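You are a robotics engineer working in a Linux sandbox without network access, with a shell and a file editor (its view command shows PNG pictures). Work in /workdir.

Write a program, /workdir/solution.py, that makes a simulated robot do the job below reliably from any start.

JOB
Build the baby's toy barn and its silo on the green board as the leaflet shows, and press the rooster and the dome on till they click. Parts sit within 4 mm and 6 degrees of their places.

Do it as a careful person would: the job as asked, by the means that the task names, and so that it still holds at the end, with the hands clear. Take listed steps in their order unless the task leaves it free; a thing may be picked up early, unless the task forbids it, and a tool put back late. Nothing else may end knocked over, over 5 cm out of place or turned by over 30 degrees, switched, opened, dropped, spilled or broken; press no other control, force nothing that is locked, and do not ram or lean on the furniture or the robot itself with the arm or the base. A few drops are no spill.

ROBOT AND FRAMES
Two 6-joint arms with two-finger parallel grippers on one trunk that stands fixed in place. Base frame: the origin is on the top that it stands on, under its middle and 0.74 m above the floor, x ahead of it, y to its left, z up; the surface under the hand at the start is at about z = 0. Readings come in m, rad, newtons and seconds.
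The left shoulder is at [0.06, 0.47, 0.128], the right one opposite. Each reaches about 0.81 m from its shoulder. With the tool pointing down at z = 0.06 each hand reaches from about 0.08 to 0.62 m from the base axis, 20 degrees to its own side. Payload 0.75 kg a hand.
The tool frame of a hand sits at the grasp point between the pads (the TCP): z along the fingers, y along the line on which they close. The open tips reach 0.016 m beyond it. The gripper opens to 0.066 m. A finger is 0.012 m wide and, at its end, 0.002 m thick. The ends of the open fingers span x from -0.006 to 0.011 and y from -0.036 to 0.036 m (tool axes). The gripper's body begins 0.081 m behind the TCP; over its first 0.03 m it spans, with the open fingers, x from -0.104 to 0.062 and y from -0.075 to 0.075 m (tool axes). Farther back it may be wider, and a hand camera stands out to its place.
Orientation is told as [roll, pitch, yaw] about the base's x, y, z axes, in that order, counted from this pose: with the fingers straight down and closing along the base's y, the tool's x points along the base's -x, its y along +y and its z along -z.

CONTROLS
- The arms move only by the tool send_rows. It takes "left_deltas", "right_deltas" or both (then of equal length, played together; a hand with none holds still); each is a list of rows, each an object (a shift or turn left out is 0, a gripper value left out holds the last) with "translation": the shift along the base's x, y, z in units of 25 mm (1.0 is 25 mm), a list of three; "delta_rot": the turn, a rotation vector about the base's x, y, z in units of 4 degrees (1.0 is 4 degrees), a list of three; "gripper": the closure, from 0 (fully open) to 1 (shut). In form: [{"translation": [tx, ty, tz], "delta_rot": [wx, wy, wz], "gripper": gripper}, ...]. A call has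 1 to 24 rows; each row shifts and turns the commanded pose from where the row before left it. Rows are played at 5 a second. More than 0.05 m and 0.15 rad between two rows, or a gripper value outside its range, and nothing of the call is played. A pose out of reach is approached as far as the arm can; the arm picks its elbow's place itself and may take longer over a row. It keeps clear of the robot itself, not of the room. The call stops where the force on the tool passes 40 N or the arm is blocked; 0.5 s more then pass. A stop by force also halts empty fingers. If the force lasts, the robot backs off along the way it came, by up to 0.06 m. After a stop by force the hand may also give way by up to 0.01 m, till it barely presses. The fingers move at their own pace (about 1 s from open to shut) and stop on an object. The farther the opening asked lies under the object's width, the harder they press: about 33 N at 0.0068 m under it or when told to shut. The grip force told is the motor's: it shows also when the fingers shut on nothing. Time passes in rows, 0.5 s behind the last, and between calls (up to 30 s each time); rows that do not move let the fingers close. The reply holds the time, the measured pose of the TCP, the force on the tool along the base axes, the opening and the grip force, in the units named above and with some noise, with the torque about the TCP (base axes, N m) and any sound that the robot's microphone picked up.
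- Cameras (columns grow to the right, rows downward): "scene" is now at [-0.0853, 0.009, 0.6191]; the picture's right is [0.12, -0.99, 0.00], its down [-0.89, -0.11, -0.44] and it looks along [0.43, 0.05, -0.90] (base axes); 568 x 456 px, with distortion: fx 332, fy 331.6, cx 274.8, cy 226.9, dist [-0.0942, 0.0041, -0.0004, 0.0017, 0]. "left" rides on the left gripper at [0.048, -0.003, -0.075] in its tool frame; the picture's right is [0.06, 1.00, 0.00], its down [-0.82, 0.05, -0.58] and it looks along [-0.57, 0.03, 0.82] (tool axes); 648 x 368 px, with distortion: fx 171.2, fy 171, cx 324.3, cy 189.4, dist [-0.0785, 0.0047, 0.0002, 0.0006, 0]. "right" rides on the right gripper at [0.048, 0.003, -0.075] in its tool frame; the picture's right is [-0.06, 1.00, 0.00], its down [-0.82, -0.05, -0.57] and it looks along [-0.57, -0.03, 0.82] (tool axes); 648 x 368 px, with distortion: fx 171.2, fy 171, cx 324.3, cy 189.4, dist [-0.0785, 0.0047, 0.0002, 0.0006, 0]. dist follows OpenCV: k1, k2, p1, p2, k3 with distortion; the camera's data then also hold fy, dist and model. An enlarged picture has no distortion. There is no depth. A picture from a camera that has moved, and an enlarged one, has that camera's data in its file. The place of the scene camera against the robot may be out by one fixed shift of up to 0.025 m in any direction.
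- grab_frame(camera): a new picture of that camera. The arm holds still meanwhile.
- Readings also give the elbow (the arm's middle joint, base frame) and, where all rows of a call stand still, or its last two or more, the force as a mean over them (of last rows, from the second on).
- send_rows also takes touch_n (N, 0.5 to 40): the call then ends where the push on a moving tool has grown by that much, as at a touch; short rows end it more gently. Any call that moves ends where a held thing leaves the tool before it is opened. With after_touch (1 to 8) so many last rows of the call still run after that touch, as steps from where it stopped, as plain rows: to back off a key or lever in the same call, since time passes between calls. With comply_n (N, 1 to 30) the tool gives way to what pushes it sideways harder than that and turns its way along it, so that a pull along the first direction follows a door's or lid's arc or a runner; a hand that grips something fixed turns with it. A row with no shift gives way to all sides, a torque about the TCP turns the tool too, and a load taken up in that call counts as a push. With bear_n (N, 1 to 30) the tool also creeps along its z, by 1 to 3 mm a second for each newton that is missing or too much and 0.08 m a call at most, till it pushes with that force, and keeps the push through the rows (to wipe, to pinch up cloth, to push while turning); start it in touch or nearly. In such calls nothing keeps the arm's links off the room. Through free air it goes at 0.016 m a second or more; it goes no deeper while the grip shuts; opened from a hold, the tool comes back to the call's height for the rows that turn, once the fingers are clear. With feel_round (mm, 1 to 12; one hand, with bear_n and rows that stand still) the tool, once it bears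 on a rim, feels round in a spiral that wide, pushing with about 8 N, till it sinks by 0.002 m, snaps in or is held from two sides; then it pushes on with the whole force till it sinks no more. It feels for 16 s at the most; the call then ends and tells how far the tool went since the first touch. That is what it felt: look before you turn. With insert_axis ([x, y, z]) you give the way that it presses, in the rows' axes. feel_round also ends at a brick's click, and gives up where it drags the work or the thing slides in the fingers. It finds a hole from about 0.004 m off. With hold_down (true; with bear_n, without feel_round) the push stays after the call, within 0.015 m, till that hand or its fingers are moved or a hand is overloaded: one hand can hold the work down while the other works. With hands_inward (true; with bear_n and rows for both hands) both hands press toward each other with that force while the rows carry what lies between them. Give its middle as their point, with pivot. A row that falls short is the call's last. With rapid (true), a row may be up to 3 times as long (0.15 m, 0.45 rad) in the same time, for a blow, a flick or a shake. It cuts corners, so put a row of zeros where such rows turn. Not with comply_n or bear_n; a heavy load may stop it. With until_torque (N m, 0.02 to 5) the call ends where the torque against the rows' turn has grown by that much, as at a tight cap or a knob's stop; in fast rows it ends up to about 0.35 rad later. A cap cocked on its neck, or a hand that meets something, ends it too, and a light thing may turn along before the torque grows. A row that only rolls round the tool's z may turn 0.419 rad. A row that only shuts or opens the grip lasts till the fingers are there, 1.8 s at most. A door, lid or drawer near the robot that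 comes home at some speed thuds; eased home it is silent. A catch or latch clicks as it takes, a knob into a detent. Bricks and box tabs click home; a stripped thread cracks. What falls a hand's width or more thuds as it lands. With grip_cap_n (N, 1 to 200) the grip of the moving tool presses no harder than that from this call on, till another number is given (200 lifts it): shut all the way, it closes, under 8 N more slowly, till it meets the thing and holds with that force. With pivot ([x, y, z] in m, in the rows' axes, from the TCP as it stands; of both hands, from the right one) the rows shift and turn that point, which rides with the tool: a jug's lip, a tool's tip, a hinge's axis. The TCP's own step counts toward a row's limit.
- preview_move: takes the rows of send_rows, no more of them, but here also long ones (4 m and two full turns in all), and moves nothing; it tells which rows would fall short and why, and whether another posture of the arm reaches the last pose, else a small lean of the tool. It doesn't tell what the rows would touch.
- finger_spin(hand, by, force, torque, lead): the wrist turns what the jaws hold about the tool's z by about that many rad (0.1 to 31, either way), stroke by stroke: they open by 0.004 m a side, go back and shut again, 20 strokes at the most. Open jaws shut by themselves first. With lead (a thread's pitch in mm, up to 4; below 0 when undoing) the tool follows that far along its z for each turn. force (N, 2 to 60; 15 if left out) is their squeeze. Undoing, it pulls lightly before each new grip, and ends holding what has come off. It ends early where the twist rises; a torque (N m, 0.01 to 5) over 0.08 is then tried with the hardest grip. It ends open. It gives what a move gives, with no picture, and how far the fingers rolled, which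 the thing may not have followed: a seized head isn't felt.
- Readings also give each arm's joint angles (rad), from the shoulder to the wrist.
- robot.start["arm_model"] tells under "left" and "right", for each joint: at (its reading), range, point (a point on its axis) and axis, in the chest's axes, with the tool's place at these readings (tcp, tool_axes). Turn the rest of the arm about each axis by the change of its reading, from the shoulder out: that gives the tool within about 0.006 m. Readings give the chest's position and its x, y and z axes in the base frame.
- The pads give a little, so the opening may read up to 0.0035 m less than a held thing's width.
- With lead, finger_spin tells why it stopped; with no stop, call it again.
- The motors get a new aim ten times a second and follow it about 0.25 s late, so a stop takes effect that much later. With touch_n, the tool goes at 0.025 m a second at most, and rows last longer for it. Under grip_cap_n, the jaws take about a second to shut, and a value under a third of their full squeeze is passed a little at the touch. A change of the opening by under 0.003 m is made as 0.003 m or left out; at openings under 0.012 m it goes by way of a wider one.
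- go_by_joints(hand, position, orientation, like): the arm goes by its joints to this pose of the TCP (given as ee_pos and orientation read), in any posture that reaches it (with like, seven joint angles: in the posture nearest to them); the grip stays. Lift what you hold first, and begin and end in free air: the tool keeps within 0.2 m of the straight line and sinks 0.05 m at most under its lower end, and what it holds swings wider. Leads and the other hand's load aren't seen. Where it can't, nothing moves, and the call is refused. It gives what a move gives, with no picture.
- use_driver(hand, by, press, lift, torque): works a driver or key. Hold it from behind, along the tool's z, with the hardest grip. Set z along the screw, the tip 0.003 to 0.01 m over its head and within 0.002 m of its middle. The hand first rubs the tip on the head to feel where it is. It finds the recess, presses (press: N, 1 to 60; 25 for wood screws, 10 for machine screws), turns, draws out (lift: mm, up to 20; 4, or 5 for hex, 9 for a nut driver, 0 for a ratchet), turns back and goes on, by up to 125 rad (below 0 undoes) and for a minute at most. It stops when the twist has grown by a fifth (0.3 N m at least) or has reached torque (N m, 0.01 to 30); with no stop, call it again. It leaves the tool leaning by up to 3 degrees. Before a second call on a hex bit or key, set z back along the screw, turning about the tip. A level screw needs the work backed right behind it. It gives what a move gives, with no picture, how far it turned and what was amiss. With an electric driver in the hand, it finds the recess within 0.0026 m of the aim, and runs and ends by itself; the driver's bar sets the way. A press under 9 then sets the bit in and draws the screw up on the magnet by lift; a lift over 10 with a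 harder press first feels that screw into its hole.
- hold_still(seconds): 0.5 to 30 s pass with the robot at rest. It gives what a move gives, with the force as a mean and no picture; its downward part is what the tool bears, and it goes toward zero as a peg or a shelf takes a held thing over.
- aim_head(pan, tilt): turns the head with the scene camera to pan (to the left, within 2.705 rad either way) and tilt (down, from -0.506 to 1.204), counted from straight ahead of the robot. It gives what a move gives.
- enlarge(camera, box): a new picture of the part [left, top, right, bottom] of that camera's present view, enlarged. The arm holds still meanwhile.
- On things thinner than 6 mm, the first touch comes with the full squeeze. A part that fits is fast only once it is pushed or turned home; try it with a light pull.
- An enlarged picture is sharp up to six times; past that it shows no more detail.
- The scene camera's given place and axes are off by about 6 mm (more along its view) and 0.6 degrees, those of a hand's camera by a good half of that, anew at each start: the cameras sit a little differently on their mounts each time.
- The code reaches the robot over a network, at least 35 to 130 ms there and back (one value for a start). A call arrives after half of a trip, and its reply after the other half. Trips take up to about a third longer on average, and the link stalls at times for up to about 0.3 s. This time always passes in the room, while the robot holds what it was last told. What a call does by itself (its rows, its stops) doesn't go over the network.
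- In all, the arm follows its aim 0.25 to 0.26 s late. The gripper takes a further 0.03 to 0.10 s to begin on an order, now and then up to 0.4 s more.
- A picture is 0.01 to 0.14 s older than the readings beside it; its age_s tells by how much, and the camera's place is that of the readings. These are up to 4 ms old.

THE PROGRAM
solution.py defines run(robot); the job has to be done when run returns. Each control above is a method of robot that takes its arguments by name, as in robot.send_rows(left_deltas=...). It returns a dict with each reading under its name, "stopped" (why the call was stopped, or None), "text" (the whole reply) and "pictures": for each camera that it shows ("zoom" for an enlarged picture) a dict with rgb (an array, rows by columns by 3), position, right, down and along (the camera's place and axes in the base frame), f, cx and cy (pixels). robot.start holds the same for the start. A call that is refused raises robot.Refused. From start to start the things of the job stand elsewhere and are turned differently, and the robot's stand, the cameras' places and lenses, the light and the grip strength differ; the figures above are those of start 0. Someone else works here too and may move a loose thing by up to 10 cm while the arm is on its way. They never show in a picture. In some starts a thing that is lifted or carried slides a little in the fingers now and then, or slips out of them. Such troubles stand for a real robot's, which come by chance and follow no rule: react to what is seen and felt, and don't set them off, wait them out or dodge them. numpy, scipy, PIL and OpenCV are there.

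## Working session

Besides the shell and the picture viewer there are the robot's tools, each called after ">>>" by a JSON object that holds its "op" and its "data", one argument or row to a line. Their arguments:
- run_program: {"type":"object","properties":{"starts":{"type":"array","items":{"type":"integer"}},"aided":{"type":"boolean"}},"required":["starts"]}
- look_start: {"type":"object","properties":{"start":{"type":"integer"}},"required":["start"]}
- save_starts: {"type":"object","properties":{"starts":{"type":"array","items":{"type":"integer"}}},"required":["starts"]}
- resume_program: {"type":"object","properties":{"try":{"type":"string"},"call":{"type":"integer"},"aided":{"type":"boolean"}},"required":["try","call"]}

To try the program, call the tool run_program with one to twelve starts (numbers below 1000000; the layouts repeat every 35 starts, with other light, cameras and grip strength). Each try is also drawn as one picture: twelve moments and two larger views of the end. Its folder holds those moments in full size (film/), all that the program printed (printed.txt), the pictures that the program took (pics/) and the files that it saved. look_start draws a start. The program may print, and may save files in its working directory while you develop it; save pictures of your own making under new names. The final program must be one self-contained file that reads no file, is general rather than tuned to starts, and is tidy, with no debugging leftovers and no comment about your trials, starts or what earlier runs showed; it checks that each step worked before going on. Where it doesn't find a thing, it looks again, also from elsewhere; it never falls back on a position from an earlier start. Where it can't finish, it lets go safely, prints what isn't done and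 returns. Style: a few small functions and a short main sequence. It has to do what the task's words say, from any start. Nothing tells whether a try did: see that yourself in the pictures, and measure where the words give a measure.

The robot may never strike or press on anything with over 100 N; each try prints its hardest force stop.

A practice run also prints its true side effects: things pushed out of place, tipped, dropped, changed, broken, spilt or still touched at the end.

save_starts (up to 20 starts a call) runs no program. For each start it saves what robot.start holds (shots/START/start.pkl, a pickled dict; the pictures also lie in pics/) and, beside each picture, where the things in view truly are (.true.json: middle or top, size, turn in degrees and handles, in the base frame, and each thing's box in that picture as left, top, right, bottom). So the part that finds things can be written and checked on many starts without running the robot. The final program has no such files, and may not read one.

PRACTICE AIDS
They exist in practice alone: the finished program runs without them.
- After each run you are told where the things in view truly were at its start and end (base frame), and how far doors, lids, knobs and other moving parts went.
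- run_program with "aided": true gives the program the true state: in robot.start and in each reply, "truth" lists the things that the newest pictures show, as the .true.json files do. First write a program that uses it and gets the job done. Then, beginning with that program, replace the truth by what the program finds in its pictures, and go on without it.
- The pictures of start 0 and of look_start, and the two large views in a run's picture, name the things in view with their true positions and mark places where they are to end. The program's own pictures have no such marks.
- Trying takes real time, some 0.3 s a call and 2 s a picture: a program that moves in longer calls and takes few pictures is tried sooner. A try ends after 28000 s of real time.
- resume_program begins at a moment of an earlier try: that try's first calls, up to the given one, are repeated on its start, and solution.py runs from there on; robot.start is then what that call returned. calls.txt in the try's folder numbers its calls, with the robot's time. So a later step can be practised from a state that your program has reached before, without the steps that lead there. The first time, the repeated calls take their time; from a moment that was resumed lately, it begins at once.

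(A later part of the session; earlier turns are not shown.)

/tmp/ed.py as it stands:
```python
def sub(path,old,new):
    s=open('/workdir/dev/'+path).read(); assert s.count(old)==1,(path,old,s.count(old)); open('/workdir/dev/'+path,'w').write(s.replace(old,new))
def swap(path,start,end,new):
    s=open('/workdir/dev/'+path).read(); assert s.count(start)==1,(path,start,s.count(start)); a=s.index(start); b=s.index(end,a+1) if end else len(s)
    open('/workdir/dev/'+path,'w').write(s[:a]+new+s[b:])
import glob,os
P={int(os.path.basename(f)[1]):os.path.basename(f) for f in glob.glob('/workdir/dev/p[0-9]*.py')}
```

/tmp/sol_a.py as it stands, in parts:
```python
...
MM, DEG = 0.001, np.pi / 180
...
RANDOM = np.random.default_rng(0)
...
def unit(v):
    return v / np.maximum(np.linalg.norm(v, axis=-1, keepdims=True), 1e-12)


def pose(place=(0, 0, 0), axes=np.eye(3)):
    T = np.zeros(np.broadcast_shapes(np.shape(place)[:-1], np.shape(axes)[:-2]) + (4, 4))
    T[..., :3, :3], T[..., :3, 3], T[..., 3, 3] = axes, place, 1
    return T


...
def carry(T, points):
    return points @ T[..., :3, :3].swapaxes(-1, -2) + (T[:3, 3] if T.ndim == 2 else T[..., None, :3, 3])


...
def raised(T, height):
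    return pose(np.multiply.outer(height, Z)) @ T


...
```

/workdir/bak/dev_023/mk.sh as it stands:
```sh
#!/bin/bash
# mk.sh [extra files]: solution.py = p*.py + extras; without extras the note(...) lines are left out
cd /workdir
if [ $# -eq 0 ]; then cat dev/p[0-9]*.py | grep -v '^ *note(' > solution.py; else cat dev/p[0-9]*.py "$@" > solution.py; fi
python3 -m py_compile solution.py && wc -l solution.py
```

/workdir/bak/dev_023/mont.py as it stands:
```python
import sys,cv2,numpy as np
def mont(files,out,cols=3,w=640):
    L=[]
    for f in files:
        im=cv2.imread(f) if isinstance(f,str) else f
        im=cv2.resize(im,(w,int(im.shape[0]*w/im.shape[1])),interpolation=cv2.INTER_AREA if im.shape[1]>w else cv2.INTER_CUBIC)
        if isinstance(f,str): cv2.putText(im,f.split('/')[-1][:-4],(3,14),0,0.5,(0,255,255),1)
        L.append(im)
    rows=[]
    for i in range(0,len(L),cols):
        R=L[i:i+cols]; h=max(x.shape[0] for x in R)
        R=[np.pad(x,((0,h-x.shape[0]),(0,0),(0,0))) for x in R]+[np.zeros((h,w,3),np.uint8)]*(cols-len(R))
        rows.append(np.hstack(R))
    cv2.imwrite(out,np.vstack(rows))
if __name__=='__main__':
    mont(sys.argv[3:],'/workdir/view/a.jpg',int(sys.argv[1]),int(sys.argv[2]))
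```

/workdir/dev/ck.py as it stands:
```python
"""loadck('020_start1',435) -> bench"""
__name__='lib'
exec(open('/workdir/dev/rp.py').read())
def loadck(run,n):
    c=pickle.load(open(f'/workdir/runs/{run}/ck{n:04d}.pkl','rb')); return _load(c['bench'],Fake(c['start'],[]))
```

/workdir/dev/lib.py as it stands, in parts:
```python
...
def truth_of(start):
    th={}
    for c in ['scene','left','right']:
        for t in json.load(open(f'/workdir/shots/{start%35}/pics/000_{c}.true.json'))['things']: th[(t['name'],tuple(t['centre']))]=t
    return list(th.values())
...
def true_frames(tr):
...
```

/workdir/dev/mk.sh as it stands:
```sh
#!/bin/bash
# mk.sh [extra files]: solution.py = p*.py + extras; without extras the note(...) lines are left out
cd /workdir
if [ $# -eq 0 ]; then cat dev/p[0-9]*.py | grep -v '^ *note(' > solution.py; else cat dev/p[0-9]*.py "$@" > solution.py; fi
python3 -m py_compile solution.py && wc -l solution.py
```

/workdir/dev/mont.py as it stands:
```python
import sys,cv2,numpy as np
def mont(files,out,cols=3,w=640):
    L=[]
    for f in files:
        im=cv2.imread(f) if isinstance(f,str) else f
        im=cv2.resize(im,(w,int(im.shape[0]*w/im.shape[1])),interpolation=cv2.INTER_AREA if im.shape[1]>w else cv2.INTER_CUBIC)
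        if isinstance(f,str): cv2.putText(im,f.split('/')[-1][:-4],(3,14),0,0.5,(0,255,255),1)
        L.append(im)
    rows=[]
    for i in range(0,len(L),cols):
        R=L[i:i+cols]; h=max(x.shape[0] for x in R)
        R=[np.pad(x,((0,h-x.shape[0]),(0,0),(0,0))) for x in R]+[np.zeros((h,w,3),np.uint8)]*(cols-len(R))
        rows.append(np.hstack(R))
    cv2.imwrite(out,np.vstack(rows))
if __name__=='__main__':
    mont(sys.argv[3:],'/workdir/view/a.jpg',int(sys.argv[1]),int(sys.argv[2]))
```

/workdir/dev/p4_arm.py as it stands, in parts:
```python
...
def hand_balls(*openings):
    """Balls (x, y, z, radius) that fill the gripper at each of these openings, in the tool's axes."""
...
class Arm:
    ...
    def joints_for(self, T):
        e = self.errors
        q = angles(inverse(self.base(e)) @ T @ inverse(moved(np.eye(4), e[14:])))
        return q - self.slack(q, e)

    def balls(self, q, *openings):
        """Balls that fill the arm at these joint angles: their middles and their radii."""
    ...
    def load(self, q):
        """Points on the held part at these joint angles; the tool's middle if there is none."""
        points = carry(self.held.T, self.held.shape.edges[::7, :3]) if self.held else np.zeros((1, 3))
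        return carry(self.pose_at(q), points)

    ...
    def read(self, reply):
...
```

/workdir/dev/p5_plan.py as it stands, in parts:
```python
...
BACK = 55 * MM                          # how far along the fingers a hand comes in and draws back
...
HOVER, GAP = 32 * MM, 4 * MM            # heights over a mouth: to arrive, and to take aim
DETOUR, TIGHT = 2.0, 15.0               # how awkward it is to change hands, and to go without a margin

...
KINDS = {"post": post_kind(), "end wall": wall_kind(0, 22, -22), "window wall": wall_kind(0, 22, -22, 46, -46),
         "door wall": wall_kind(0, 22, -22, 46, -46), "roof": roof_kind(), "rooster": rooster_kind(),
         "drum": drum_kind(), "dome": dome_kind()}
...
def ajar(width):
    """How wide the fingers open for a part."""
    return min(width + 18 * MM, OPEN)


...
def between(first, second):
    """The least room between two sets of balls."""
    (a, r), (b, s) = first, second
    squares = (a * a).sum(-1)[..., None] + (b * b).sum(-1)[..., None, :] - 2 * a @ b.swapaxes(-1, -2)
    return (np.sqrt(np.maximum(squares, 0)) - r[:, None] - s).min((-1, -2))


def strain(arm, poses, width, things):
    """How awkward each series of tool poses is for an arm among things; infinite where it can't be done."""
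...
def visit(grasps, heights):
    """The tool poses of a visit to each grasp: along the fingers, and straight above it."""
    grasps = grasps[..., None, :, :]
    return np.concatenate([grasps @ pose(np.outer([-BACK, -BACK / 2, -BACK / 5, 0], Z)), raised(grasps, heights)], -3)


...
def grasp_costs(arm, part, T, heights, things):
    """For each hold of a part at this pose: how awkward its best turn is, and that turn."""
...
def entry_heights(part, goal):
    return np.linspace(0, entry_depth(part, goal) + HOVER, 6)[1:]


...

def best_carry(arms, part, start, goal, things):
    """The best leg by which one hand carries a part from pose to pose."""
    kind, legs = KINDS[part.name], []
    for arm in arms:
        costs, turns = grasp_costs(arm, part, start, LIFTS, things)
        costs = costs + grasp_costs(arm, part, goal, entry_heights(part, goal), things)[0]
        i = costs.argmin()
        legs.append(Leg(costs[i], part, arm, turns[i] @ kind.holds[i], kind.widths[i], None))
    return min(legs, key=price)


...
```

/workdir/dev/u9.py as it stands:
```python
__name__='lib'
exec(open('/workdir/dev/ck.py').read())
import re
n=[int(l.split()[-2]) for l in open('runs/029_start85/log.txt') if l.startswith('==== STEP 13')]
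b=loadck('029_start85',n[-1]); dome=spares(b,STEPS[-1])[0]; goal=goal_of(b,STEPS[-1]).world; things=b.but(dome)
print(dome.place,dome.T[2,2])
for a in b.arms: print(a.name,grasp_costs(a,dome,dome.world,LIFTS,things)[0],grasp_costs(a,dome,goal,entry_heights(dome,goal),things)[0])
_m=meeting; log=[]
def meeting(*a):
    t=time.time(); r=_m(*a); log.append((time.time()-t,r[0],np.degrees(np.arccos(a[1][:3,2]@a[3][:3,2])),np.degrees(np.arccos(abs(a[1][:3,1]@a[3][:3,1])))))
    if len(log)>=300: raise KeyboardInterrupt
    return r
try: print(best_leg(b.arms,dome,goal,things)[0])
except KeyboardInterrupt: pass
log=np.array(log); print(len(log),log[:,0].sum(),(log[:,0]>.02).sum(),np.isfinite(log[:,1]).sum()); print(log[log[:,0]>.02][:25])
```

```bash
cd /workdir && python3 - <<'E'
exec(open('/tmp/ed.py').read())
swap(P[5],'def meeting(','def best_carry(','''def hand_room(given, taken, widths):
    """The least room between two hands on one part, as either one comes or goes."""
    first, second = (hand_balls(ajar(width)) for width in widths)
    return min(between((carry(a, first[:, :3]), first[:, 3]), (carry(b, second[:, :3]), second[:, 3])).min()
               for a, b in ((given @ STEPS_IN, taken), (given, taken @ STEPS_IN)))


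def meeting(giver, given, taker, taken, widths, things):
    """The best pose of a part in the air for it to pass from one hold to another: its awkwardness and the pose."""
    a, b = given[:3, 2], taken[:3, 2]
    facing = Rotation.align_vectors([-Z, taker.side * Y], [unit(a + b), unit(a - b)])[0].as_matrix()
    swings = Rotation.from_rotvec(RANDOM.normal(0, [0.25, 0.35, 0.35], (80, 3))).as_matrix()
    poses = pose(RANDOM.uniform([0.22, -0.15, 0.24], [0.42, 0.15, 0.38], (80, 3)), swings @ facing)
    poses, hands = poses @ pose(-given[:3, 3]), list(zip((giver, taker), (given, taken), widths))
    costs = sum(strain(arm, (poses @ grasp)[:, None] @ STEPS_IN, width, things) for arm, grasp, width in hands)
    costs += 1 - poses[:, 2, 2] / 2
    for best in np.argsort(costs)[:6]:
        if between(*(arm.balls(arm.joints_for(poses[best] @ grasp), ajar(width)) for arm, grasp, width in hands)) > 7 * MM:
            return costs[best], poses[best]
    return np.inf, None


def best_handover(part, giver, grasps, taker, goal, things):
    """Of the giver's grasps (cost, pose on the part, width), the best to pass the part on for its goal.

    Gives the whole cost, the grasp's number, the part's pose in the air, the taker's grasp and its width.
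    """
    kind = KINDS[part.name]
    places = grasp_costs(taker, part, goal, entry_heights(part, goal), things)[0]
    pairs = sorted((cost + places[j], i, j) for i, (cost, _, _) in enumerate(grasps) for j in range(len(places)))
    best, effort = (np.inf,), 0
    for cost, i, j in pairs:
        if cost + 0.5 >= best[0] or effort > 25:
            break
        given, widths = grasps[i][1], (grasps[i][2], kind.widths[j])
        for taken in kind.turns @ kind.holds[j]:
            if taken[:3, 2] @ given[:3, 2] < np.cos(50 * DEG) and (room := hand_room(given, taken, widths)) > 7 * MM:
                more, T = meeting(giver, given, taker, taken, widths, things)
                more, effort = more + 4 * max(1 - room / (25 * MM), 0) ** 2, effort + (0.1 if T is None else 1)
                if cost + more < best[0]:
                    best = cost + more, i, T, taken, widths[1]
    return best


''')
sub(P[5],'''DETOUR, TIGHT = 2.0, 15.0 ''','''STEPS_IN = pose(np.outer([-BACK, -BACK / 2, -BACK / 5, 0], Z))
DETOUR, TIGHT = 2.0, 15.0 ''')
sub(P[5],'np.concatenate([grasps @ pose(np.outer([-BACK, -BACK / 2, -BACK / 5, 0], Z)), raised(grasps, heights)], -3)','np.concatenate([grasps @ STEPS_IN, raised(grasps, heights)], -3)')
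import re
s=open('/workdir/dev/'+P[5]).read().replace('STEPS_IN','WAY_IN'); open('/workdir/dev/'+P[5],'w').write(s)
E
cat dev/rp.py | head -30; timeout 300 python3 dev/u9.py
```

```text
"""replay: python3 dev/rp.py RUN L012 L013 ... -> view/a.jpg ; re-runs the present look()/spot() on the saved pictures"""
exec(open('/workdir/dev/lib.py').read())
_src=open('/workdir/dev/x_debug.py').read()
class Spy: pass
exec(_src[_src.index('def _save(b):'):_src.index('def _lens(r)')])
class Fake:
    def __init__(s,start,pics): s.start=start; s.pics=pics; s.i=0
    def enlarge(s,camera,box):
        p=s.pics[min(s.i,len(s.pics)-1)]; s.i+=1; return {'pictures':{'zoom':p}}
def load(run,tag):
    d=glob.glob(f'/workdir/runs/{run}*')[0]
    snap,start,pics=pickle.load(open(f'{d}/{tag}.pkl','rb'))
    for p in pics: p['rgb']=cv2.imdecode(p['rgb'],1)
    return _load(snap,Fake(start,pics)),pics
def replay(run,tag,scale=1,draw=True):
    b,pics=load(run,tag)
    if tag[0]=='L':
        arm,fs,cs,points=b.args; loose={f:c*scale for f,c in zip(fs,cs)}; before={f:f.T.copy() for f in (arm.hand,*fs)}
        d=b.denies; b.denies=lambda *a: False
        views=b.look(arm,loose,points); things=b.on(*fs)
        print(tag,'hand',st(gap(arm.hand.T,before[arm.hand])),*[f'{f.name}{st(gap(f.T,before[f]))}'+'%.2f/%d'%support(views,f,b.screens()) for f in fs])
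    else:
        things,arm,cam=b.args; b.robot.i=1; wide=View(pics[0],cam); ok=b.spot(things,wide,arm)
        print(tag,things[0].name,ok,things[0].place*1000); p=pics[min(b.robot.i,len(pics))-1]
        views=[wide,View(p,arm.camera if arm else Frame(b.level@camera_pose(p)))] if len(pics)>1 else [wide]
    ims=[overlay(v,things,b.screens(),1) if draw else v.rgb[...,::-1] for v in views]; h=max(i.shape[0] for i in ims)
    im=np.hstack([np.pad(i,((0,h-i.shape[0]),(0,0),(0,0))) for i in ims]); cv2.putText(im,tag,(3,16),0,.6,(0,255,255),1)
    return im
if __name__=='__main__':
    np.set_printoptions(precision=1)
[ 0.08 -0.02  0.04] -0.9999685745196918
left [ inf  inf  inf  inf  inf  inf  inf  inf  inf  inf  inf 0.32 1.04  inf 2.96 0.04 0.14 0.32] [3.42 3.05 2.68 2.42 2.19 2.03 2.15 2.32 2.53 2.96 3.28  inf  inf  inf  inf  inf  inf  inf]
right [ inf  inf  inf  inf  inf  inf  inf  inf  inf  inf  inf 0.32 0.4   inf 2.71 0.04 0.14 0.32] [3.25 3.23 4.75  inf  inf  inf  inf  inf 4.31 3.14 3.18  inf  inf  inf  inf  inf  inf  inf]
4.789773151287717
68 4.184474468231201 68 68
[[  0.06   0.9  125.26  60.  ]
 [  0.06   1.09 128.88  80.  ]
 [  0.06   0.91 132.95  80.  ]
 [  0.06   0.99 137.03  60.  ]
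 [  0.05   0.94 137.03  60.  ]
 [  0.06   1.14 132.95  80.  ]
 [  0.06   1.07 128.88  80.  ]
 [  0.06   0.93 125.26  60.  ]
 [  0.06   0.98 113.52  60.  ]
 [  0.06   1.1  117.25  80.  ]
 [  0.06   1.11 121.36  80.  ]
 [  0.06   0.93 125.39  60.  ]
 [  0.05   1.06 125.39  60.  ]
 [  0.06   1.05 121.36  80.  ]
 [  0.06   0.97 117.25  80.  ]
 [  0.06   1.08 113.52  60.  ]
 [  0.05   1.07 137.03  60.  ]
 [  0.05   1.   132.95  80.  ]
 [  0.06   1.03 128.88  80.  ]
 [  0.06   1.09 125.26  60.  ]
 [  0.06   0.89 125.26  60.  ]
 [  0.07   1.05 128.88  80.  ]
 [  0.06   0.98 132.95  80.  ]
 [  0.06   1.03 137.03  60.  ]
 [  0.05   1.16 125.39  60.  ]]
```

```bash
cd /workdir; cat dev/u5.py; grep -n '====' runs/029_start85/log.txt | tail -12; (timeout 1500 python3 dev/u5.py $(seq 0 17) > /tmp/u5a.txt 2>&1 &) ; (timeout 1500 python3 dev/u5.py $(seq 18 34) > /tmp/u5b.txt 2>&1 &); sleep 1
```

```text
exec(open('/workdir/dev/lib.py').read())
class Rb: pass
for s in map(int,sys.argv[1:]):
    rb=Rb(); rb.start=pickle.load(open(f'/workdir/shots/{s}/start.pkl','rb')); arms=[Arm(rb,'left'),Arm(rb,'right')]
    tr=truth_of(s); things=true_frames(tr); B=[t for t in things if t.name=='board'][0]
    for t in tr:
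        if 'leaflet' in t['name']: things.append(Frame(pose((*t['centre'][:2],0))@about(Z,t['yaw']*DEG)@pose((0,-.0965,0)),None,SHAPES['leaflet'],'leaflet'))
    things+=[Frame(np.eye(4),None,fixtures_shape()),Frame(pose(.595*Y),shape=solid(((-900, -5, 0), (900, 200, 900)), ((-900, -70, 420), (-200, 0, 900))))]+[a.foot for a in arms]
    done=[]; line=f'{s:2d}'; t0=time.time()
    for n,p,yaw in STEPS:
        goal=B.world@pose(np.array(p)*MM)@about(Z,yaw*DEG); opts=[]
        for p in things:
            if p.name==n and p not in done:
                opts.append(best_way(arms,p,goal,[t for t in things if t is not p]))
                if opts[-1].cost<1: break
        if not opts: line+=f'|{n[:3]} ?'; continue
        l=min(opts,key=price); p=l.part
        line+=f"|{n[:3]} {l.arm.name[0]}{'' if l.spot is None else 'T'}{l.cost:3.1f}"
        if l.cost>20 and l.spot is not None:
            line+=f'(w{l.width*1000:.0f})'; p.world=l.spot; l=best_way(arms,p,goal,[t for t in things if t is not p]); line+=f'>{l.cost:.1f}'
        p.world=goal; done.append(p)
    print(line,f'{time.time()-t0:.0f}s',flush=True)
180:==== RECOVER call 480 t649
182:==== STEP 13 dome call 493 t664
185:==== RECOVER call 493 t664
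195:==== STEP 13 dome call 535 t740
198:==== RECOVER call 535 t740
200:==== STEP 13 dome call 548 t754
203:==== RECOVER call 548 t754
205:==== STEP 13 dome call 561 t770
208:==== RECOVER call 561 t770
218:==== STEP 13 dome call 602 t842
229:==== RECOVER call 615 t866
238:==== RECOVER call 641 t896
```

```bash
cd /workdir && sed -n 170,245p runs/029_start85/log.txt | cut -c1-220; ls runs/029_start85/ck*; ls runs | tail -15
```

```text
L094 c463 t622 r hand[-0.4 0.5 -0. -0.  0.1 -0. ] board[0.  0. -0.1 0.  0.  0. ]0.97/469,0.97/373 drum[0.  0.  0.3 -0.2 0.  0.1]0.88/118,0.79/113 drum[-0.2 -0.2 -0.3 0.1 0.1 0. ]0.89/160,0.85/164
L095 c466 t628 r hand[0.3 -0.4 0.6 -0.1 -0.1 -0. ] board[0. 0. 0. 0. -0. -0.]0.97/490,0.93/423 drum[-0.  0.1 -0.3 0.3 -0.1 -0.1]0.86/120,0.95/120 drum[0.3 0.  0.3 -0.4 -0.1 0.1]0.89/160,0.89/106
==== STEP 13 dome call 467 t634
LEG dome left cost inf spot False axis [ 0.9  0.  -0.5] [-8.7  0.  16.4]
Mishap: neither arm can get at the dome
==== RECOVER call 467 t634
S096 c478 dome True [ 82.1 -24.3  36.5] yaw -1.5 up -1.00 pics 1 None
==== STEP 13 dome call 480 t649
LEG dome left cost inf spot False axis [ 0.9  0.  -0.5] [-8.7  0.  16.4]
Mishap: neither arm can get at the dome
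==== RECOVER call 480 t649
S097 c491 dome True [ 82.1 -24.3  36.5] yaw -1.7 up -1.00 pics 1 None
==== STEP 13 dome call 493 t664
LEG dome left cost inf spot False axis [ 0.9  0.  -0.5] [-8.7  0.  16.4]
Mishap: neither arm can get at the dome
==== RECOVER call 493 t664
S098 c504 dome True [ 82.2 -24.3  36.1] yaw -3.7 up -1.00 pics 1 None
L099 c509 t683 l hand[0.5 0.5 -0.8 0.1 0.1 -0.2] board[-0.2 -0.  0.1 0.  0.  0. ]0.98/490,0.96/312 drum[-0.  0.3 0.4 0.2 -0.1 -0. ]0.83/120,0.70/79 drum[0.  0.2 0.2 0.4 -0.1 -0. ]0.89/160,0.71/140
L100 c512 t686 l hand[0.8 -0.3 0.5 0. -0.2 0. ] board[0. -0. 0. -0. 0. 0.]0.97/490,0.92/442 drum[0. -0.5 -0.8 -0.4 0.1 0. ]0.83/118,0.80/120 drum[-0.3 0.1 -0.4 0.3 0.3 0.1]0.89/160,0.89/160
L101 c515 t690 l hand[-0. -0.7 0.3 -0.2 0.1 0.1] board[0. -0.  0.1 0.  0.  0. ]0.97/490,0.95/351 drum[0.1 0.2 0.5 0.3 0.3 0.1]0.82/118,0.85/113 drum[0.1 0.1 0.1 0.2 0.2 0. ]0.88/160,0.89/157
L102 c518 t697 l hand[1.8 0.  1.1 0.1 -0.3 0. ] board[-0.1 -0.  0.1 0. -0.  0. ]0.99/275,0.99/282 drum[-0.4 -0.3 0.  0.2 -0.4 -0. ]0.00/0,0.71/41 drum[-0.7 0.1 -0. -0.5 0.5 0. ]0.00/0,0.68/73
L103 c522 t708 r hand[-0.3 0.5 0.2 -0.1 0.1 0. ] board[-0. 0. 0. -0. 0. -0.]0.95/287,0.98/395 drum[0.4 0.5 0.2 -0.5 0.3 -0. ]0.87/118,0.91/119 drum[0.4 -0.3 0. -0. -0.4 0. ]0.91/160,0.89/129
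L104 c525 t711 r hand[0.3 -0.1 -0.6 0.2 -0.1 -0. ] board[-0. -0.  0.1 -0.  0.  0. ]0.97/490,0.97/421 drum[0. -0.2 -0.2 -0. -0.4 -0.1]0.82/118,0.83/116 drum[0.3 -0.  0.1 0. -0.4 -0. ]0.87/160,0.86/103
L105 c529 t719 r hand[-0.1 -0.7 -0.1 0.1 0. -0. ] board[0.  0. -0.1 0. -0.  0. ]0.95/390,0.96/365 drum[-0.1 -0.1 0.1 0.  0.4 -0.1]0.88/119,0.85/110 drum[-0.3 -0.4 -0.2 -0.3 0.2 -0. ]0.88/160,0.86/162
L106 c533 t731 r hand[-0.1 0.3 -0. -0. -0.1 -0. ] board[-0. -0.  0.1 0. -0. -0. ]0.94/249,0.98/337 drum[-0.1 -0. -0.2 -0.  0.2 0. ]0.88/119,0.73/102 drum[-0.  0.1 0.1 -0.  0.1 -0. ]0.91/160,0.86/147
==== STEP 13 dome call 535 t740
LEG dome left cost inf spot False axis [ 0.9  0.  -0.5] [-8.7  0.  16.4]
Mishap: neither arm can get at the dome
==== RECOVER call 535 t740
S107 c546 dome True [ 82.2 -24.3  36.3] yaw -3.3 up -1.00 pics 1 None
==== STEP 13 dome call 548 t754
LEG dome left cost inf spot False axis [ 0.9  0.  -0.5] [-8.7  0.  16.4]
Mishap: neither arm can get at the dome
==== RECOVER call 548 t754
S108 c559 dome True [ 82.1 -24.3  36.5] yaw -3.2 up -1.00 pics 1 None
==== STEP 13 dome call 561 t770
LEG dome left cost inf spot False axis [ 0.9  0.  -0.5] [-8.7  0.  16.4]
Mishap: neither arm can get at the dome
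==== RECOVER call 561 t770
S109 c572 dome True [ 82.2 -24.3  36.3] yaw -3.4 up -1.00 pics 1 None
L110 c577 t788 l hand[-1. -0. -1.  0.1 0.3 -0.1] board[-0.2 -0.  0.1 0.  0.  0. ]0.97/490,0.90/303 drum[-0.2 -0.3 -0.3 -0.3 0.2 -0.1]0.86/118,0.71/108 drum[0.  0.3 -0.  0.6 -0.  0.1]0.89/160,0.88/155
L111 c580 t792 l hand[-1.1 1.3 -0. -0.5 -0.1 0. ] board[-0.1 0.  0.1 0.  0.  0. ]0.97/492,0.96/256 drum[0.3 0.2 0.6 -0.1 -0.4 -0.1]0.86/118,0.66/88 drum[-0.1 -0. -0.1 -0.  0.1 0.1]0.90/160,0.69/146
L112 c583 t798 l hand[1.6 0.3 0.5 0.3 -0. -0.2] board[-0. -0.  0.1 0. -0. -0. ]0.96/362,0.97/373 drum[0.1 0.2 -0.1 0.4 -0.3 -0. ]0.84/119,0.68/100 drum[0.1 -0.3 -0.1 -0.3 -0.2 -0. ]0.88/160,0.75/119
L113 c586 t804 l hand[0.6 -0.2 0.2 -0.5 0.3 0.1] board[0. -0. -0. 0. 0. 0.]0.97/490,0.95/360 drum[-0. -0.1 -0.1 0.2 0.5 0. ]0.84/119,0.91/112 drum[0.2 0.6 0.4 0.5 0.2 0. ]0.88/162,0.88/156
L114 c590 t812 r hand[0.6 -0. -0.3 -0.1 0.  0. ] board[-0.1 0.1 -0. -0.  0.  0. ]0.96/418,0.99/451 drum[-0.  0.  0.  0.1 -0.3 0.1]0.86/118,0.85/117 drum[-0. -0.4 0. -0.6 -0.2 0.1]0.90/160,0.85/103
L115 c593 t816 r hand[0.6 -0.9 0.  0.  0. -0. ] board[0.  0.1 0. -0.  0. -0. ]0.92/147,0.98/442 drum[0.1 0.1 0. -0.4 -0.1 -0.1]0.90/73,0.87/119 drum[0.2 -0.1 -0.3 0.1 -0.3 -0. ]0.88/114,0.88/144
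L116 c596 t821 r hand[-0.5 0.8 0.  0.2 0.1 0. ] board[-0. -0.1 -0.  0.  0. -0. ]0.96/394,0.94/380 drum[-0.1 -0.2 0.  0.1 0.1 -0.1]0.83/119,0.80/112 drum[-0.2 -0.2 -0.1 -0.2 0.1 0.1]0.91/160,0.85/164
L117 c600 t833 r hand[-0.6 -0.1 0. -0.1 -0.1 0.1] board[0. -0. 0. 0. 0. 0.]0.94/236,0.97/373 drum[0.  0.1 0.  0.2 -0. -0. ]0.84/118,0.73/113 drum[0.1 0.2 0.1 0.1 -0.  0.3]0.90/160,0.89/152
==== STEP 13 dome call 602 t842
LEG dome left cost inf spot False axis [ 0.9  0.  -0.5] [-8.7  0.  16.4]
Mishap: neither arm can get at the dome
Stopped silo too many mishaps
LEG roof right cost 1.6 spot False axis [-0.  -0.7 -0.7] [ 0.   4.3 82.2]
L118 c605 t853 r hand[-0.7 0.  2. -0.2 -0.2 -0.2] roof[0.6 -0.2 -0.6 0. -0.1 0. ]0.97/472,0.94/296
L119 c608 t855 r hand[-0.4 0. -0.  0.  0.1 0. ] roof[-0. 0. 0. -0. 0. 0.]0.97/442,0.92/259
     settle 0 y1.1
L120 c613 t861 r hand[-0.2 0.3 0.2 0.1 0. -0. ] roof[-0.4 -0.  0.4 -0. -0.4 -0. ]0.93/391,0.85/252
Mishap injected: roof row 2 of 13 at [0.3566, -0.0225, 0.1771]
Mishap: the right arm was stopped: injected drop
==== RECOVER call 615 t866
S121 c626 roof True [ 354.1 -155.8    1.7] yaw 169.8 up 1.00 pics 1 None
LEG roof right cost 1.6 spot False axis [-0.  -0.7 -0.7] [ 0.   4.3 82.2]
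L122 c631 t882 r hand[-0.1 -0.3 -0.8 -0. -0.1 -0.2] roof[-0.7 0.2 0.9 -0.1 0.1 -0. ]0.97/436,0.96/278
L123 c634 t885 r hand[0.7 -0.3 0.7 0.2 0.  0.3] roof[0.1 -0. -0.1 0.  0.  0. ]0.96/403,0.95/260
     settle 0 y-1.2
L124 c639 t891 r hand[-0.7 0.6 0. -0.1 -0. -0.1] roof[-0.3 -0.  0.2 -0. -0.3 -0. ]0.95/354,0.87/252
Mishap injected: roof row 4 of 12 at [0.3209, 0.0637, 0.2105]
Mishap: the right arm was stopped: injected drop
==== RECOVER call 641 t896
S125 c652 roof True [348.1 -61.9   1.6] yaw 164.1 up 1.00 pics 1 None
L126 c657 t912 l hand[-0.6 0.1 -0.2 0.3 0.1 -0. ] board[-0.1 -0.  0.  0.  0.  0. ]0.97/490,0.96/298 drum[0.1 0. 0.1 0.3 0.1 0. ]0.84/119,0.98/45 drum[-0.2 0.1 0.4 -0.1 0.3 -0.1]0.89/160,0.79/133
L127 c660 t915 l hand[0.5 0.1 -0.2 -0.1 0.2 -0. ] board[-0. -0.  0.1 0.  0.  0. ]0.97/490,0.93/292 drum[-0. -0.1 0.1 -0.1 0.2 -0.1]0.85/119,0.87/111 drum[0.2 0.5 0.2 0.8 0. 0. ]0.85/160,0.88/156
L128 c663 t920 l hand[1.9 0.4 0.3 0.2 0.1 0.2] board[-0.1 0.  0.1 -0.  0. -0. ]0.98/490,0.95/395 drum[-0.2 -0.3 -0.8 -0.5 0. -0. ]0.84/118,0.79/116 drum[-0.1 -0.4 -0.5 -0.3 -0.2 0.2]0.89/160,0.85/134
L129 c666 t926 l hand[-1.6 0.1 -0.1 -0.1 0.2 -0.1] board[-0. 0. 0. -0. 0. 0.]0.97/490,0.94/375 drum[-0. -0. -0.1 0.1 -0.1 -0.1]0.85/118,0.77/111 drum[0.3 0.2 0.1 0.3 -0.5 0. ]0.87/160,0.86/155
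L130 c670 t935 r hand[-0.1 0.3 0.1 -0. -0.3 0.1] board[-0. 0. 0. -0. 0. -0.]0.96/338,0.99/421 drum[0.2 0.3 0.6 0.2 -0.3 0. ]0.85/118,0.93/118 drum[-0.1 -0.2 -0. -0.4 0.3 0.1]0.91/160,0.87/78
L131 c673 t938 r hand[0.1 0.3 0.2 0.3 -0.2 -0.1] board[-0. -0.1 0.1 -0.  0.  0. ]0.97/490,0.98/470 drum[-0.1 -0.2 -0.4 0.1 0.2 -0. ]0.85/119,0.82/71 drum[-0. -0.  0.3 -0.4 0.2 0.1]0.88/160,0.00/0
runs/029_start85/ck0054.pkl
runs/029_start85/ck0057.pkl
runs/029_start85/ck0074.pkl
runs/029_start85/ck0087.pkl
runs/029_start85/ck0165.pkl
runs/029_start85/ck0178.pkl
runs/029_start85/ck0196.pkl
runs/029_start85/ck0243.pkl
runs/029_start85/ck0259.pkl
runs/029_start85/ck0274.pkl
runs/029_start85/ck0287.pkl
runs/029_start85/ck0331.pkl
runs/029_start85/ck0399.pkl
runs/029_start85/ck0413.pkl
runs/029_start85/ck0427.pkl
runs/029_start85/ck0467.pkl
runs/029_start85/ck0480.pkl
runs/029_start85/ck0493.pkl
runs/029_start85/ck0535.pkl
runs/029_start85/ck0548.pkl
runs/029_start85/ck0561.pkl
runs/029_start85/ck0602.pkl
runs/029_start85/ck0615.pkl
runs/029_start85/ck0641.pkl
028_start81
028_start99
029_start82
029_start83
029_start84
029_start85
029_start86
029_start87
029_start88
029_start89
029_start90
029_start91
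030_start91
031_start91
032_start91
```

```bash
cd /workdir && echo "CK='$(base64 -w0 runs/029_start85/ck0480.pkl)'
NOBARN=True; DROPS={}" > /tmp/ck2.py && dev/mk.sh /tmp/ck2.py dev/x_debug.py dev/x_fault.py
```

```text
2185 solution.py
```

>>> {"op": "resume_program", "data": {
  "try": "029_start85",
  "call": 480,
  "aided": true
}}

```text
start 85: the program ran to its end; ended at 807 s after 119 calls; force stops 0; side effects: none; picture: runs/033_start85/film.png
truly, at the start (base frame, m): barn board middle [0.247, 0.149, 0.065], turned 154.0 degrees; window wall middle [0.431, 0.385, 0.05], turned -89.0 degrees; end wall middle [0.381, 0.384, 0.05], turned -89.0 degrees; end wall middle [0.331, 0.383, 0.05], turned -89.0 degrees; door wall middle [0.281, 0.382, 0.05], turned -89.0 degrees; corner post middle [0.207, 0.541, 0.055], turned -98.0 degrees; corner post middle [0.263, 0.533, 0.055], turned -98.0 degrees; corner post middle [0.318, 0.525, 0.055], turned -98.0 degrees; corner post middle [0.373, 0.518, 0.055], turned -98.0 degrees; barn roof middle [0.365, -0.193, 0.049], turned -9.0 degrees; silo drum middle [0.146, -0.324, 0.024], turned 166.0 degrees; silo drum middle [0.502, -0.356, 0.024], turned -34.0 degrees; rooster vane middle [0.301, -0.372, 0.006], turned 92.0 degrees; silo dome middle [0.145, -0.059, 0.017], turned 169.0 degrees; slotted stand middle [0.356, 0.384, 0.011], turned -89.0 degrees; post holder middle [0.29, 0.529, 0.01], turned -98.0 degrees
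truly, at the end (base frame, m): barn board middle [0.247, 0.149, 0.065], turned 154.0 degrees; window wall middle [0.431, 0.385, 0.05], turned -89.0 degrees; end wall middle [0.381, 0.384, 0.05], turned -89.0 degrees; end wall middle [0.331, 0.383, 0.05], turned -89.0 degrees; door wall middle [0.281, 0.382, 0.05], turned -89.0 degrees; corner post middle [0.207, 0.541, 0.055], turned -98.0 degrees; corner post middle [0.263, 0.533, 0.055], turned -98.0 degrees; corner post middle [0.318, 0.525, 0.055], turned -98.0 degrees; corner post middle [0.373, 0.518, 0.055], turned -98.0 degrees; barn roof middle [0.212, -0.061, 0.049], turned -35.0 degrees; silo drum middle [0.158, 0.192, 0.046], turned 37.0 degrees; silo drum middle [0.158, 0.193, 0.094], turned 8.0 degrees; rooster vane middle [0.301, -0.372, 0.006], turned 92.0 degrees; silo dome middle [0.158, 0.193, 0.135], turned 10.0 degrees; post holder middle [0.29, 0.529, 0.01], turned -98.0 degrees; slotted stand middle [0.356, 0.384, 0.011], turned -89.0 degrees
Done silo
Done roof
Done: the barn and its silo stand, and the rooster and the dome have clicked.
```

```bash
cd /workdir && grep -E '====|Mishap|STOP|SOUND|PLACED|LEG|HAND|TEXT|FIXTURE|travel off' runs/033_start85/log.txt | cut -c1-200; sleep 200; cat /tmp/u5a.txt /tmp/u5b.txt
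```

```text
==== RECOVER call 480 t0
==== STEP 13 dome call 493 t657
LEG dome right cost 5.0 spot False axis [-0.2 -0.1  1. ] [ 4.4  1.6 -4.2]
   travel off 1.6
HANDOVER direct inf pass 3.0
   travel off 1.5
   travel off 2.3
   travel off 2.7
   travel off 2.3
  SOUND c549 heard: snap
PLACED dome [-0.   0.2  0.5  0.4 -0.2 -0. ]
==== RECOVER call 555 t749
   travel off 3.9
   travel off 3.2
LEG roof right cost 1.6 spot False axis [-0.  -0.7 -0.7] [ 0.   4.3 82.2]
   travel off 5.2
   travel off 6.3
   travel off 8.3
   travel off 5.0
 0|pos l0.1|pos l1.1|pos l2.0|pos l8.8|win l0.6|end l0.6|end l1.6|doo l0.0|roo r0.3|roo r6.8|dru l1.8|dru rT2.4|dom r5.4 84s
 1|pos lT2.0|pos l4.5|pos l5.5|pos l0.6|win l4.5|end r3.6|end r3.3|doo r0.5|roo r0.0|roo rT11.1|dru r0.8|dru r0.1|dom r2.9 83s
 2|pos l2.4|pos l0.2|pos l0.7|pos l0.0|win l4.7|end l3.0|end l1.8|doo l0.1|roo r0.1|roo r8.4|dru r1.3|dru r0.1|dom r2.9 23s
 3|pos l2.6|pos l0.7|pos l2.7|pos l3.0|win l0.5|end l0.7|end l1.5|doo l0.0|roo r1.1|roo r6.8|dru r1.2|dru r1.1|dom r4.0 21s
 4|pos l0.0|pos l0.3|pos l0.1|pos l2.9|win l0.5|end l3.1|end l3.5|doo r3.6|roo r0.1|roo r9.0|dru r2.6|dru r2.4|dom r3.6 27s
 5|pos l2.0|pos l2.2|pos l2.4|pos l1.6|win l0.5|end l1.0|end l1.6|doo l0.0|roo r0.6|roo r6.9|dru l0.7|dru l0.1|dom rT7.3 42s
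 6|pos l0.2|pos l0.3|pos l0.6|pos l0.9|win l0.7|end l0.8|end r6.5|doo r2.0|roo r0.1|roo r7.3|dru r0.7|dru r0.1|dom r2.9 19s
 7|pos l1.7|pos l2.2|pos l3.1|pos linf|win l0.5|end l0.7|end l1.6|doo l0.0|roo l1.2|roo r6.7|dru r0.7|dru r0.3|dom r3.5 122s
 8|pos l0.0|pos l0.0|pos l0.7|pos l0.3|win l1.0|end l0.8|end r11.6|doo l0.3|roo r0.1|roo r7.2|dru r0.7|dru r0.1|dom r2.9 17s
 9|pos l1.8|pos l1.6|pos l0.3|pos l0.0|win l1.9|end l10.8|end l2.0|doo l0.3|roo r0.1|roo r7.3|dru rT2.8|dru r2.8|dom r3.1 84s
10|pos l1.3|pos l0.3|pos l0.0|pos l0.0|win l1.8|end l6.4|end l1.7|doo l0.1|roo r0.3|roo r7.3|dru l0.8|dru r1.7|dom r3.2 23s
11|pos l2.1|pos l0.3|pos l2.3|pos l0.2|win l0.5|end l0.7|end l1.7|doo l0.6|roo r1.1|roo r6.9|dru r0.7|dru r0.7|dom r3.7 20s
12|pos l0.7|pos l0.0|pos l5.1|pos l0.7|win l3.8|end l2.0|end r6.9|doo l0.4|roo r0.1|roo r7.5|dru r0.7|dru r0.1|dom r3.1 37s
13|pos l2.5|pos l2.6|pos l0.8|pos l2.7|win l0.5|end l0.7|end l1.5|doo l0.0|roo r0.7|roo r7.1|dru rT2.8|dru rT2.4|dom l5.4 104s
14|pos l4.6|pos lT2.0|pos l0.6|pos l8.4|win l4.6|end r4.1|end r3.1|doo r0.6|roo r0.0|roo r10.7|dru l0.7|dru rT2.6|dom r3.5 74s
15|pos l2.3|pos l2.3|pos l2.0|pos l1.1|win l0.5|end l0.7|end l1.5|doo l0.0|roo r1.3|roo r6.8|dru rT2.7|dru rT2.8|dom l2.9 35s
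16|pos l0.8|pos l4.4|pos l0.5|pos l3.4|win l4.5|end l4.6|end l2.1|doo r3.2|roo r0.0|roo rT8.8|dru rT2.8|dru rT2.8|dom r3.1 53s
17|pos l0.0|pos l0.0|pos l0.7|pos l0.1|win l0.5|end l0.7|end l1.5|doo l0.1|roo r0.8|roo r6.8|dru l0.8|dru l1.2|dom r5.0 13s
18|pos l0.4|pos l1.3|pos l0.0|pos l0.0|win l0.8|end l10.9|end l1.6|doo l0.3|roo r0.1|roo r7.7|dru l1.4|dru rT2.4|dom r3.8 65s
19|pos l2.2|pos l2.4|pos l0.3|pos l3.0|win l0.5|end l0.7|end l1.5|doo l0.0|roo r2.1|roo r7.0|dru l0.7|dru r0.9|dom r4.1 21s
20|pos l0.0|pos l0.0|pos l0.0|pos l0.3|win l0.5|end l0.7|end l1.7|doo l0.3|roo r0.1|roo r6.9|dru r0.7|dru r0.7|dom r3.1 19s
21|pos l0.0|pos l0.0|pos l0.0|pos l0.0|win l0.5|end l0.7|end l2.3|doo l0.0|roo r0.3|roo rT34.6(w36)>6.9|dru r0.7|dru r0.1|dom r2.9 30s
22|pos l3.6|pos l0.3|pos l6.6|pos l0.3|win r2.8|end r4.4|end l4.8|doo r3.0|roo r0.0|roo rT8.9|dru r0.7|dru r0.1|dom r3.1 53s
23|pos l0.0|pos l0.0|pos l0.1|pos l0.0|win l0.6|end l0.7|end l2.0|doo l0.1|roo r0.3|roo r6.7|dru r0.7|dru r0.1|dom r2.9 16s
24|pos l2.3|pos l2.3|pos l2.5|pos l3.8|win l0.5|end l0.7|end l1.5|doo l0.3|roo r0.9|roo r8.2|dru r0.7|dru r0.7|dom r2.9 25s
25|pos l0.9|pos l3.0|pos l0.5|pos l7.3|win r3.5|end r1.1|end r1.3|doo r0.1|roo r0.0|roo rT8.7|dru r0.7|dru r0.1|dom r2.9 38s
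26|pos l0.7|pos l0.7|pos lT2.6|pos l0.6|win l4.6|end l2.2|end l9.1|doo l1.9|roo r0.1|roo rT9.6|dru r0.7|dru r0.1|dom r2.9 46s
27|pos l2.1|pos l2.2|pos l2.1|pos l0.1|win l0.5|end l1.0|end l1.0|doo l0.0|roo r1.2|roo r6.6|dru r0.7|dru r0.1|dom r3.1 23s
28|pos l0.0|pos l0.0|pos l0.6|pos l0.3|win l1.0|end l0.7|end l15.1|doo l0.1|roo r0.3|roo r6.9|dru r0.7|dru r0.1|dom r2.9 15s
29|pos l0.0|pos l0.0|pos l0.1|pos l0.1|win l0.6|end l0.7|end l4.3|doo l0.0|roo r0.2|roo r7.6|dru r0.7|dru r0.1|dom r2.9 19s
30|pos l0.8|pos l3.6|pos l0.0|pos l0.3|win l1.0|end l10.9|end l1.9|doo l2.8|roo r0.3|roo r7.6|dru l0.7|dru rT2.1|dom rT7.3 64s
31|pos l0.0|pos l0.4|pos l0.0|pos l1.0|win l0.7|end l1.1|end l1.8|doo l4.3|roo r0.1|roo rT10.3|dru rT3.0|dru rT3.1|dom r3.9 77s
32|pos l2.4|pos l2.4|pos l2.4|pos l1.1|win l0.5|end l0.7|end l1.5|doo l0.1|roo r1.6|roo r6.8|dru l1.6|dru rT2.1|dom l3.1 54s
33|pos l0.6|pos l2.3|pos l0.1|pos l2.6|win l2.5|end l2.1|end l1.3|doo r2.9|roo r0.1|roo rT9.2|dru rT3.0|dru rT2.8|dom r3.3 122s
34|pos l2.8|pos l1.4|pos l0.1|pos l0.1|win l1.3|end l11.0|end l2.4|doo l2.8|roo r0.0|roo r7.4|dru l2.0|dru rT2.2|dom r3.1 84s
```

```bash
cd /workdir; cat dev/lib.py | head -20; grep -hE 'LEG post|HANDOVER' runs/028_start77/log.txt runs/023_start42/log.txt | head -20; python3 - <<'E'
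import json
for t in json.load(open('/workdir/shots/7/pics/000_scene.true.json')) if True else []:
    print(t if isinstance(t,str) else {k:t[k] for k in t if k in('name','centre','yaw')})
E
ls shots/7 shots/7/pics
```

```text
import glob,pickle,json,sys,time
for _f in sorted(glob.glob('/workdir/dev/p[0-9]*.py')): exec(compile(open(_f).read(),_f,'exec'))
np.set_printoptions(precision=2,suppress=True,linewidth=200)
sys.path.insert(0,'/workdir/dev')
from mont import mont
def campose(p):
    A=np.c_[p['right'],p['down'],p['along']]; u,_,vt=np.linalg.svd(A); return pose(p['position'],u@vt)
def undist(p,f=None):
    if 'dist' not in p: return p
    K=np.array([[p['f'],0,p['cx']],[0,p['fy'],p['cy']],[0,0,1]]); K2=K.copy(); K2[1,1]=p['f']
    q=dict(p); q['rgb']=cv2.undistort(p['rgb'],K,np.array(p['dist']),None,K2); del q['dist']; return q
def loadpic(path):
    p=json.load(open(path+'.json')); p['rgb']=cv2.imread(path+'.png')[...,::-1].copy(); return p
def overlay(view,things,others,scale=1.5):
    im=cv2.resize(view.rgb[...,::-1],None,fx=scale,fy=scale,interpolation=cv2.INTER_CUBIC)
    for t in traces_of([view],things,others):
        off,cl=t.offsets(3)
        for p,o,c in zip(t.pixels,off,cl):
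            q=((p+0.5)*scale-0.5)*16
            cv2.circle(im,(int(q[0]),int(q[1])),14,(0,255,0) if c>0 and abs(o)<1.2 else (0,255,255) if c>0 else (255,0,255),-1,cv2.LINE_AA,4)
LEG post left cost 0.0 spot False axis [ 0.  0. -1.] [-0.  -2.5 86. ]
LEG post left cost 0.0 spot False axis [ 0.  0. -1.] [-0.  -2.5 86. ]
LEG post left cost 0.0 spot False axis [ 0.  0. -1.] [-0.  -2.5 86. ]
LEG post left cost 0.0 spot False axis [ 0.  0. -1.] [ 2.5  0.  86. ]
HANDOVER direct inf pass 2.6
LEG post left cost 0.0 spot False axis [ 0.  0. -1.] [-0.  -2.5 86. ]
LEG post left cost 0.0 spot False axis [ 0.  0. -1.] [-0.  -2.5 86. ]
LEG post left cost 0.0 spot False axis [ 0.  0. -1.] [-0.  -2.5 86. ]
LEG post left cost 0.0 spot False axis [ 0.  0. -1.] [ 2.5  0.  86. ]
HANDOVER direct inf pass 2.6
time_s
things
shots/7:
pics
start.pkl

shots/7/pics:
000_left.json
000_left.png
000_left.true.json
000_right.json
000_right.png
000_right.true.json
000_scene.json
000_scene.png
000_scene.true.json
```

```bash
cd /workdir && python3 - <<'E'
exec(open('/workdir/dev/lib.py').read())
for t in true_frames(truth_of(7)): print(t.name,t.place*1000)
E
sed 's/pose(.595\*Y)/pose(.695*Y)/' dev/u5.py > /tmp/u5b.py; timeout 400 python3 /tmp/u5b.py 7 & 
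python3 - <<'E'
__name__='lib'
exec(open('/workdir/dev/ck.py').read())
import os
f=sorted(glob.glob('/workdir/runs/028_start77/ck*.pkl'))[0]
b=loadck('028_start77',int(f[-8:-4]))
print([(t.name,t.place*1000) for t in b.things if not t.name])
E
wait
```

```text
board [344. 128.   0.]
window wall [424. 366.   8.]
end wall [374. 370.   8.]
end wall [324. 374.   8.]
door wall [275. 378.   8.]
post [218. 584.   5.]
post [270. 563.   5.]
post [322. 542.   5.]
post [374. 521.   5.]
roof [ 317. -159.    0.]
drum [ 297. -384.    0.]
drum [  64. -154.    0.]
rooster [ 103.29 -316.5    10.51]
dome [ 561. -304.    0.]
stand [349. 372.   0.]
[('', array([0., 0., 0.])), ('', array([ 45.44, 475.56, 127.6 ])), ('', array([  59.27, -464.12,  128.95])), ('', array([  0., 795.,   0.]))]
 7|pos l0.0|pos l0.0|pos l0.0|pos l0.0|win l0.5|end l0.7|end l1.6|doo l0.0|roo l1.2|roo r6.8|dru r0.7|dru r0.3|dom r3.5 7s
```

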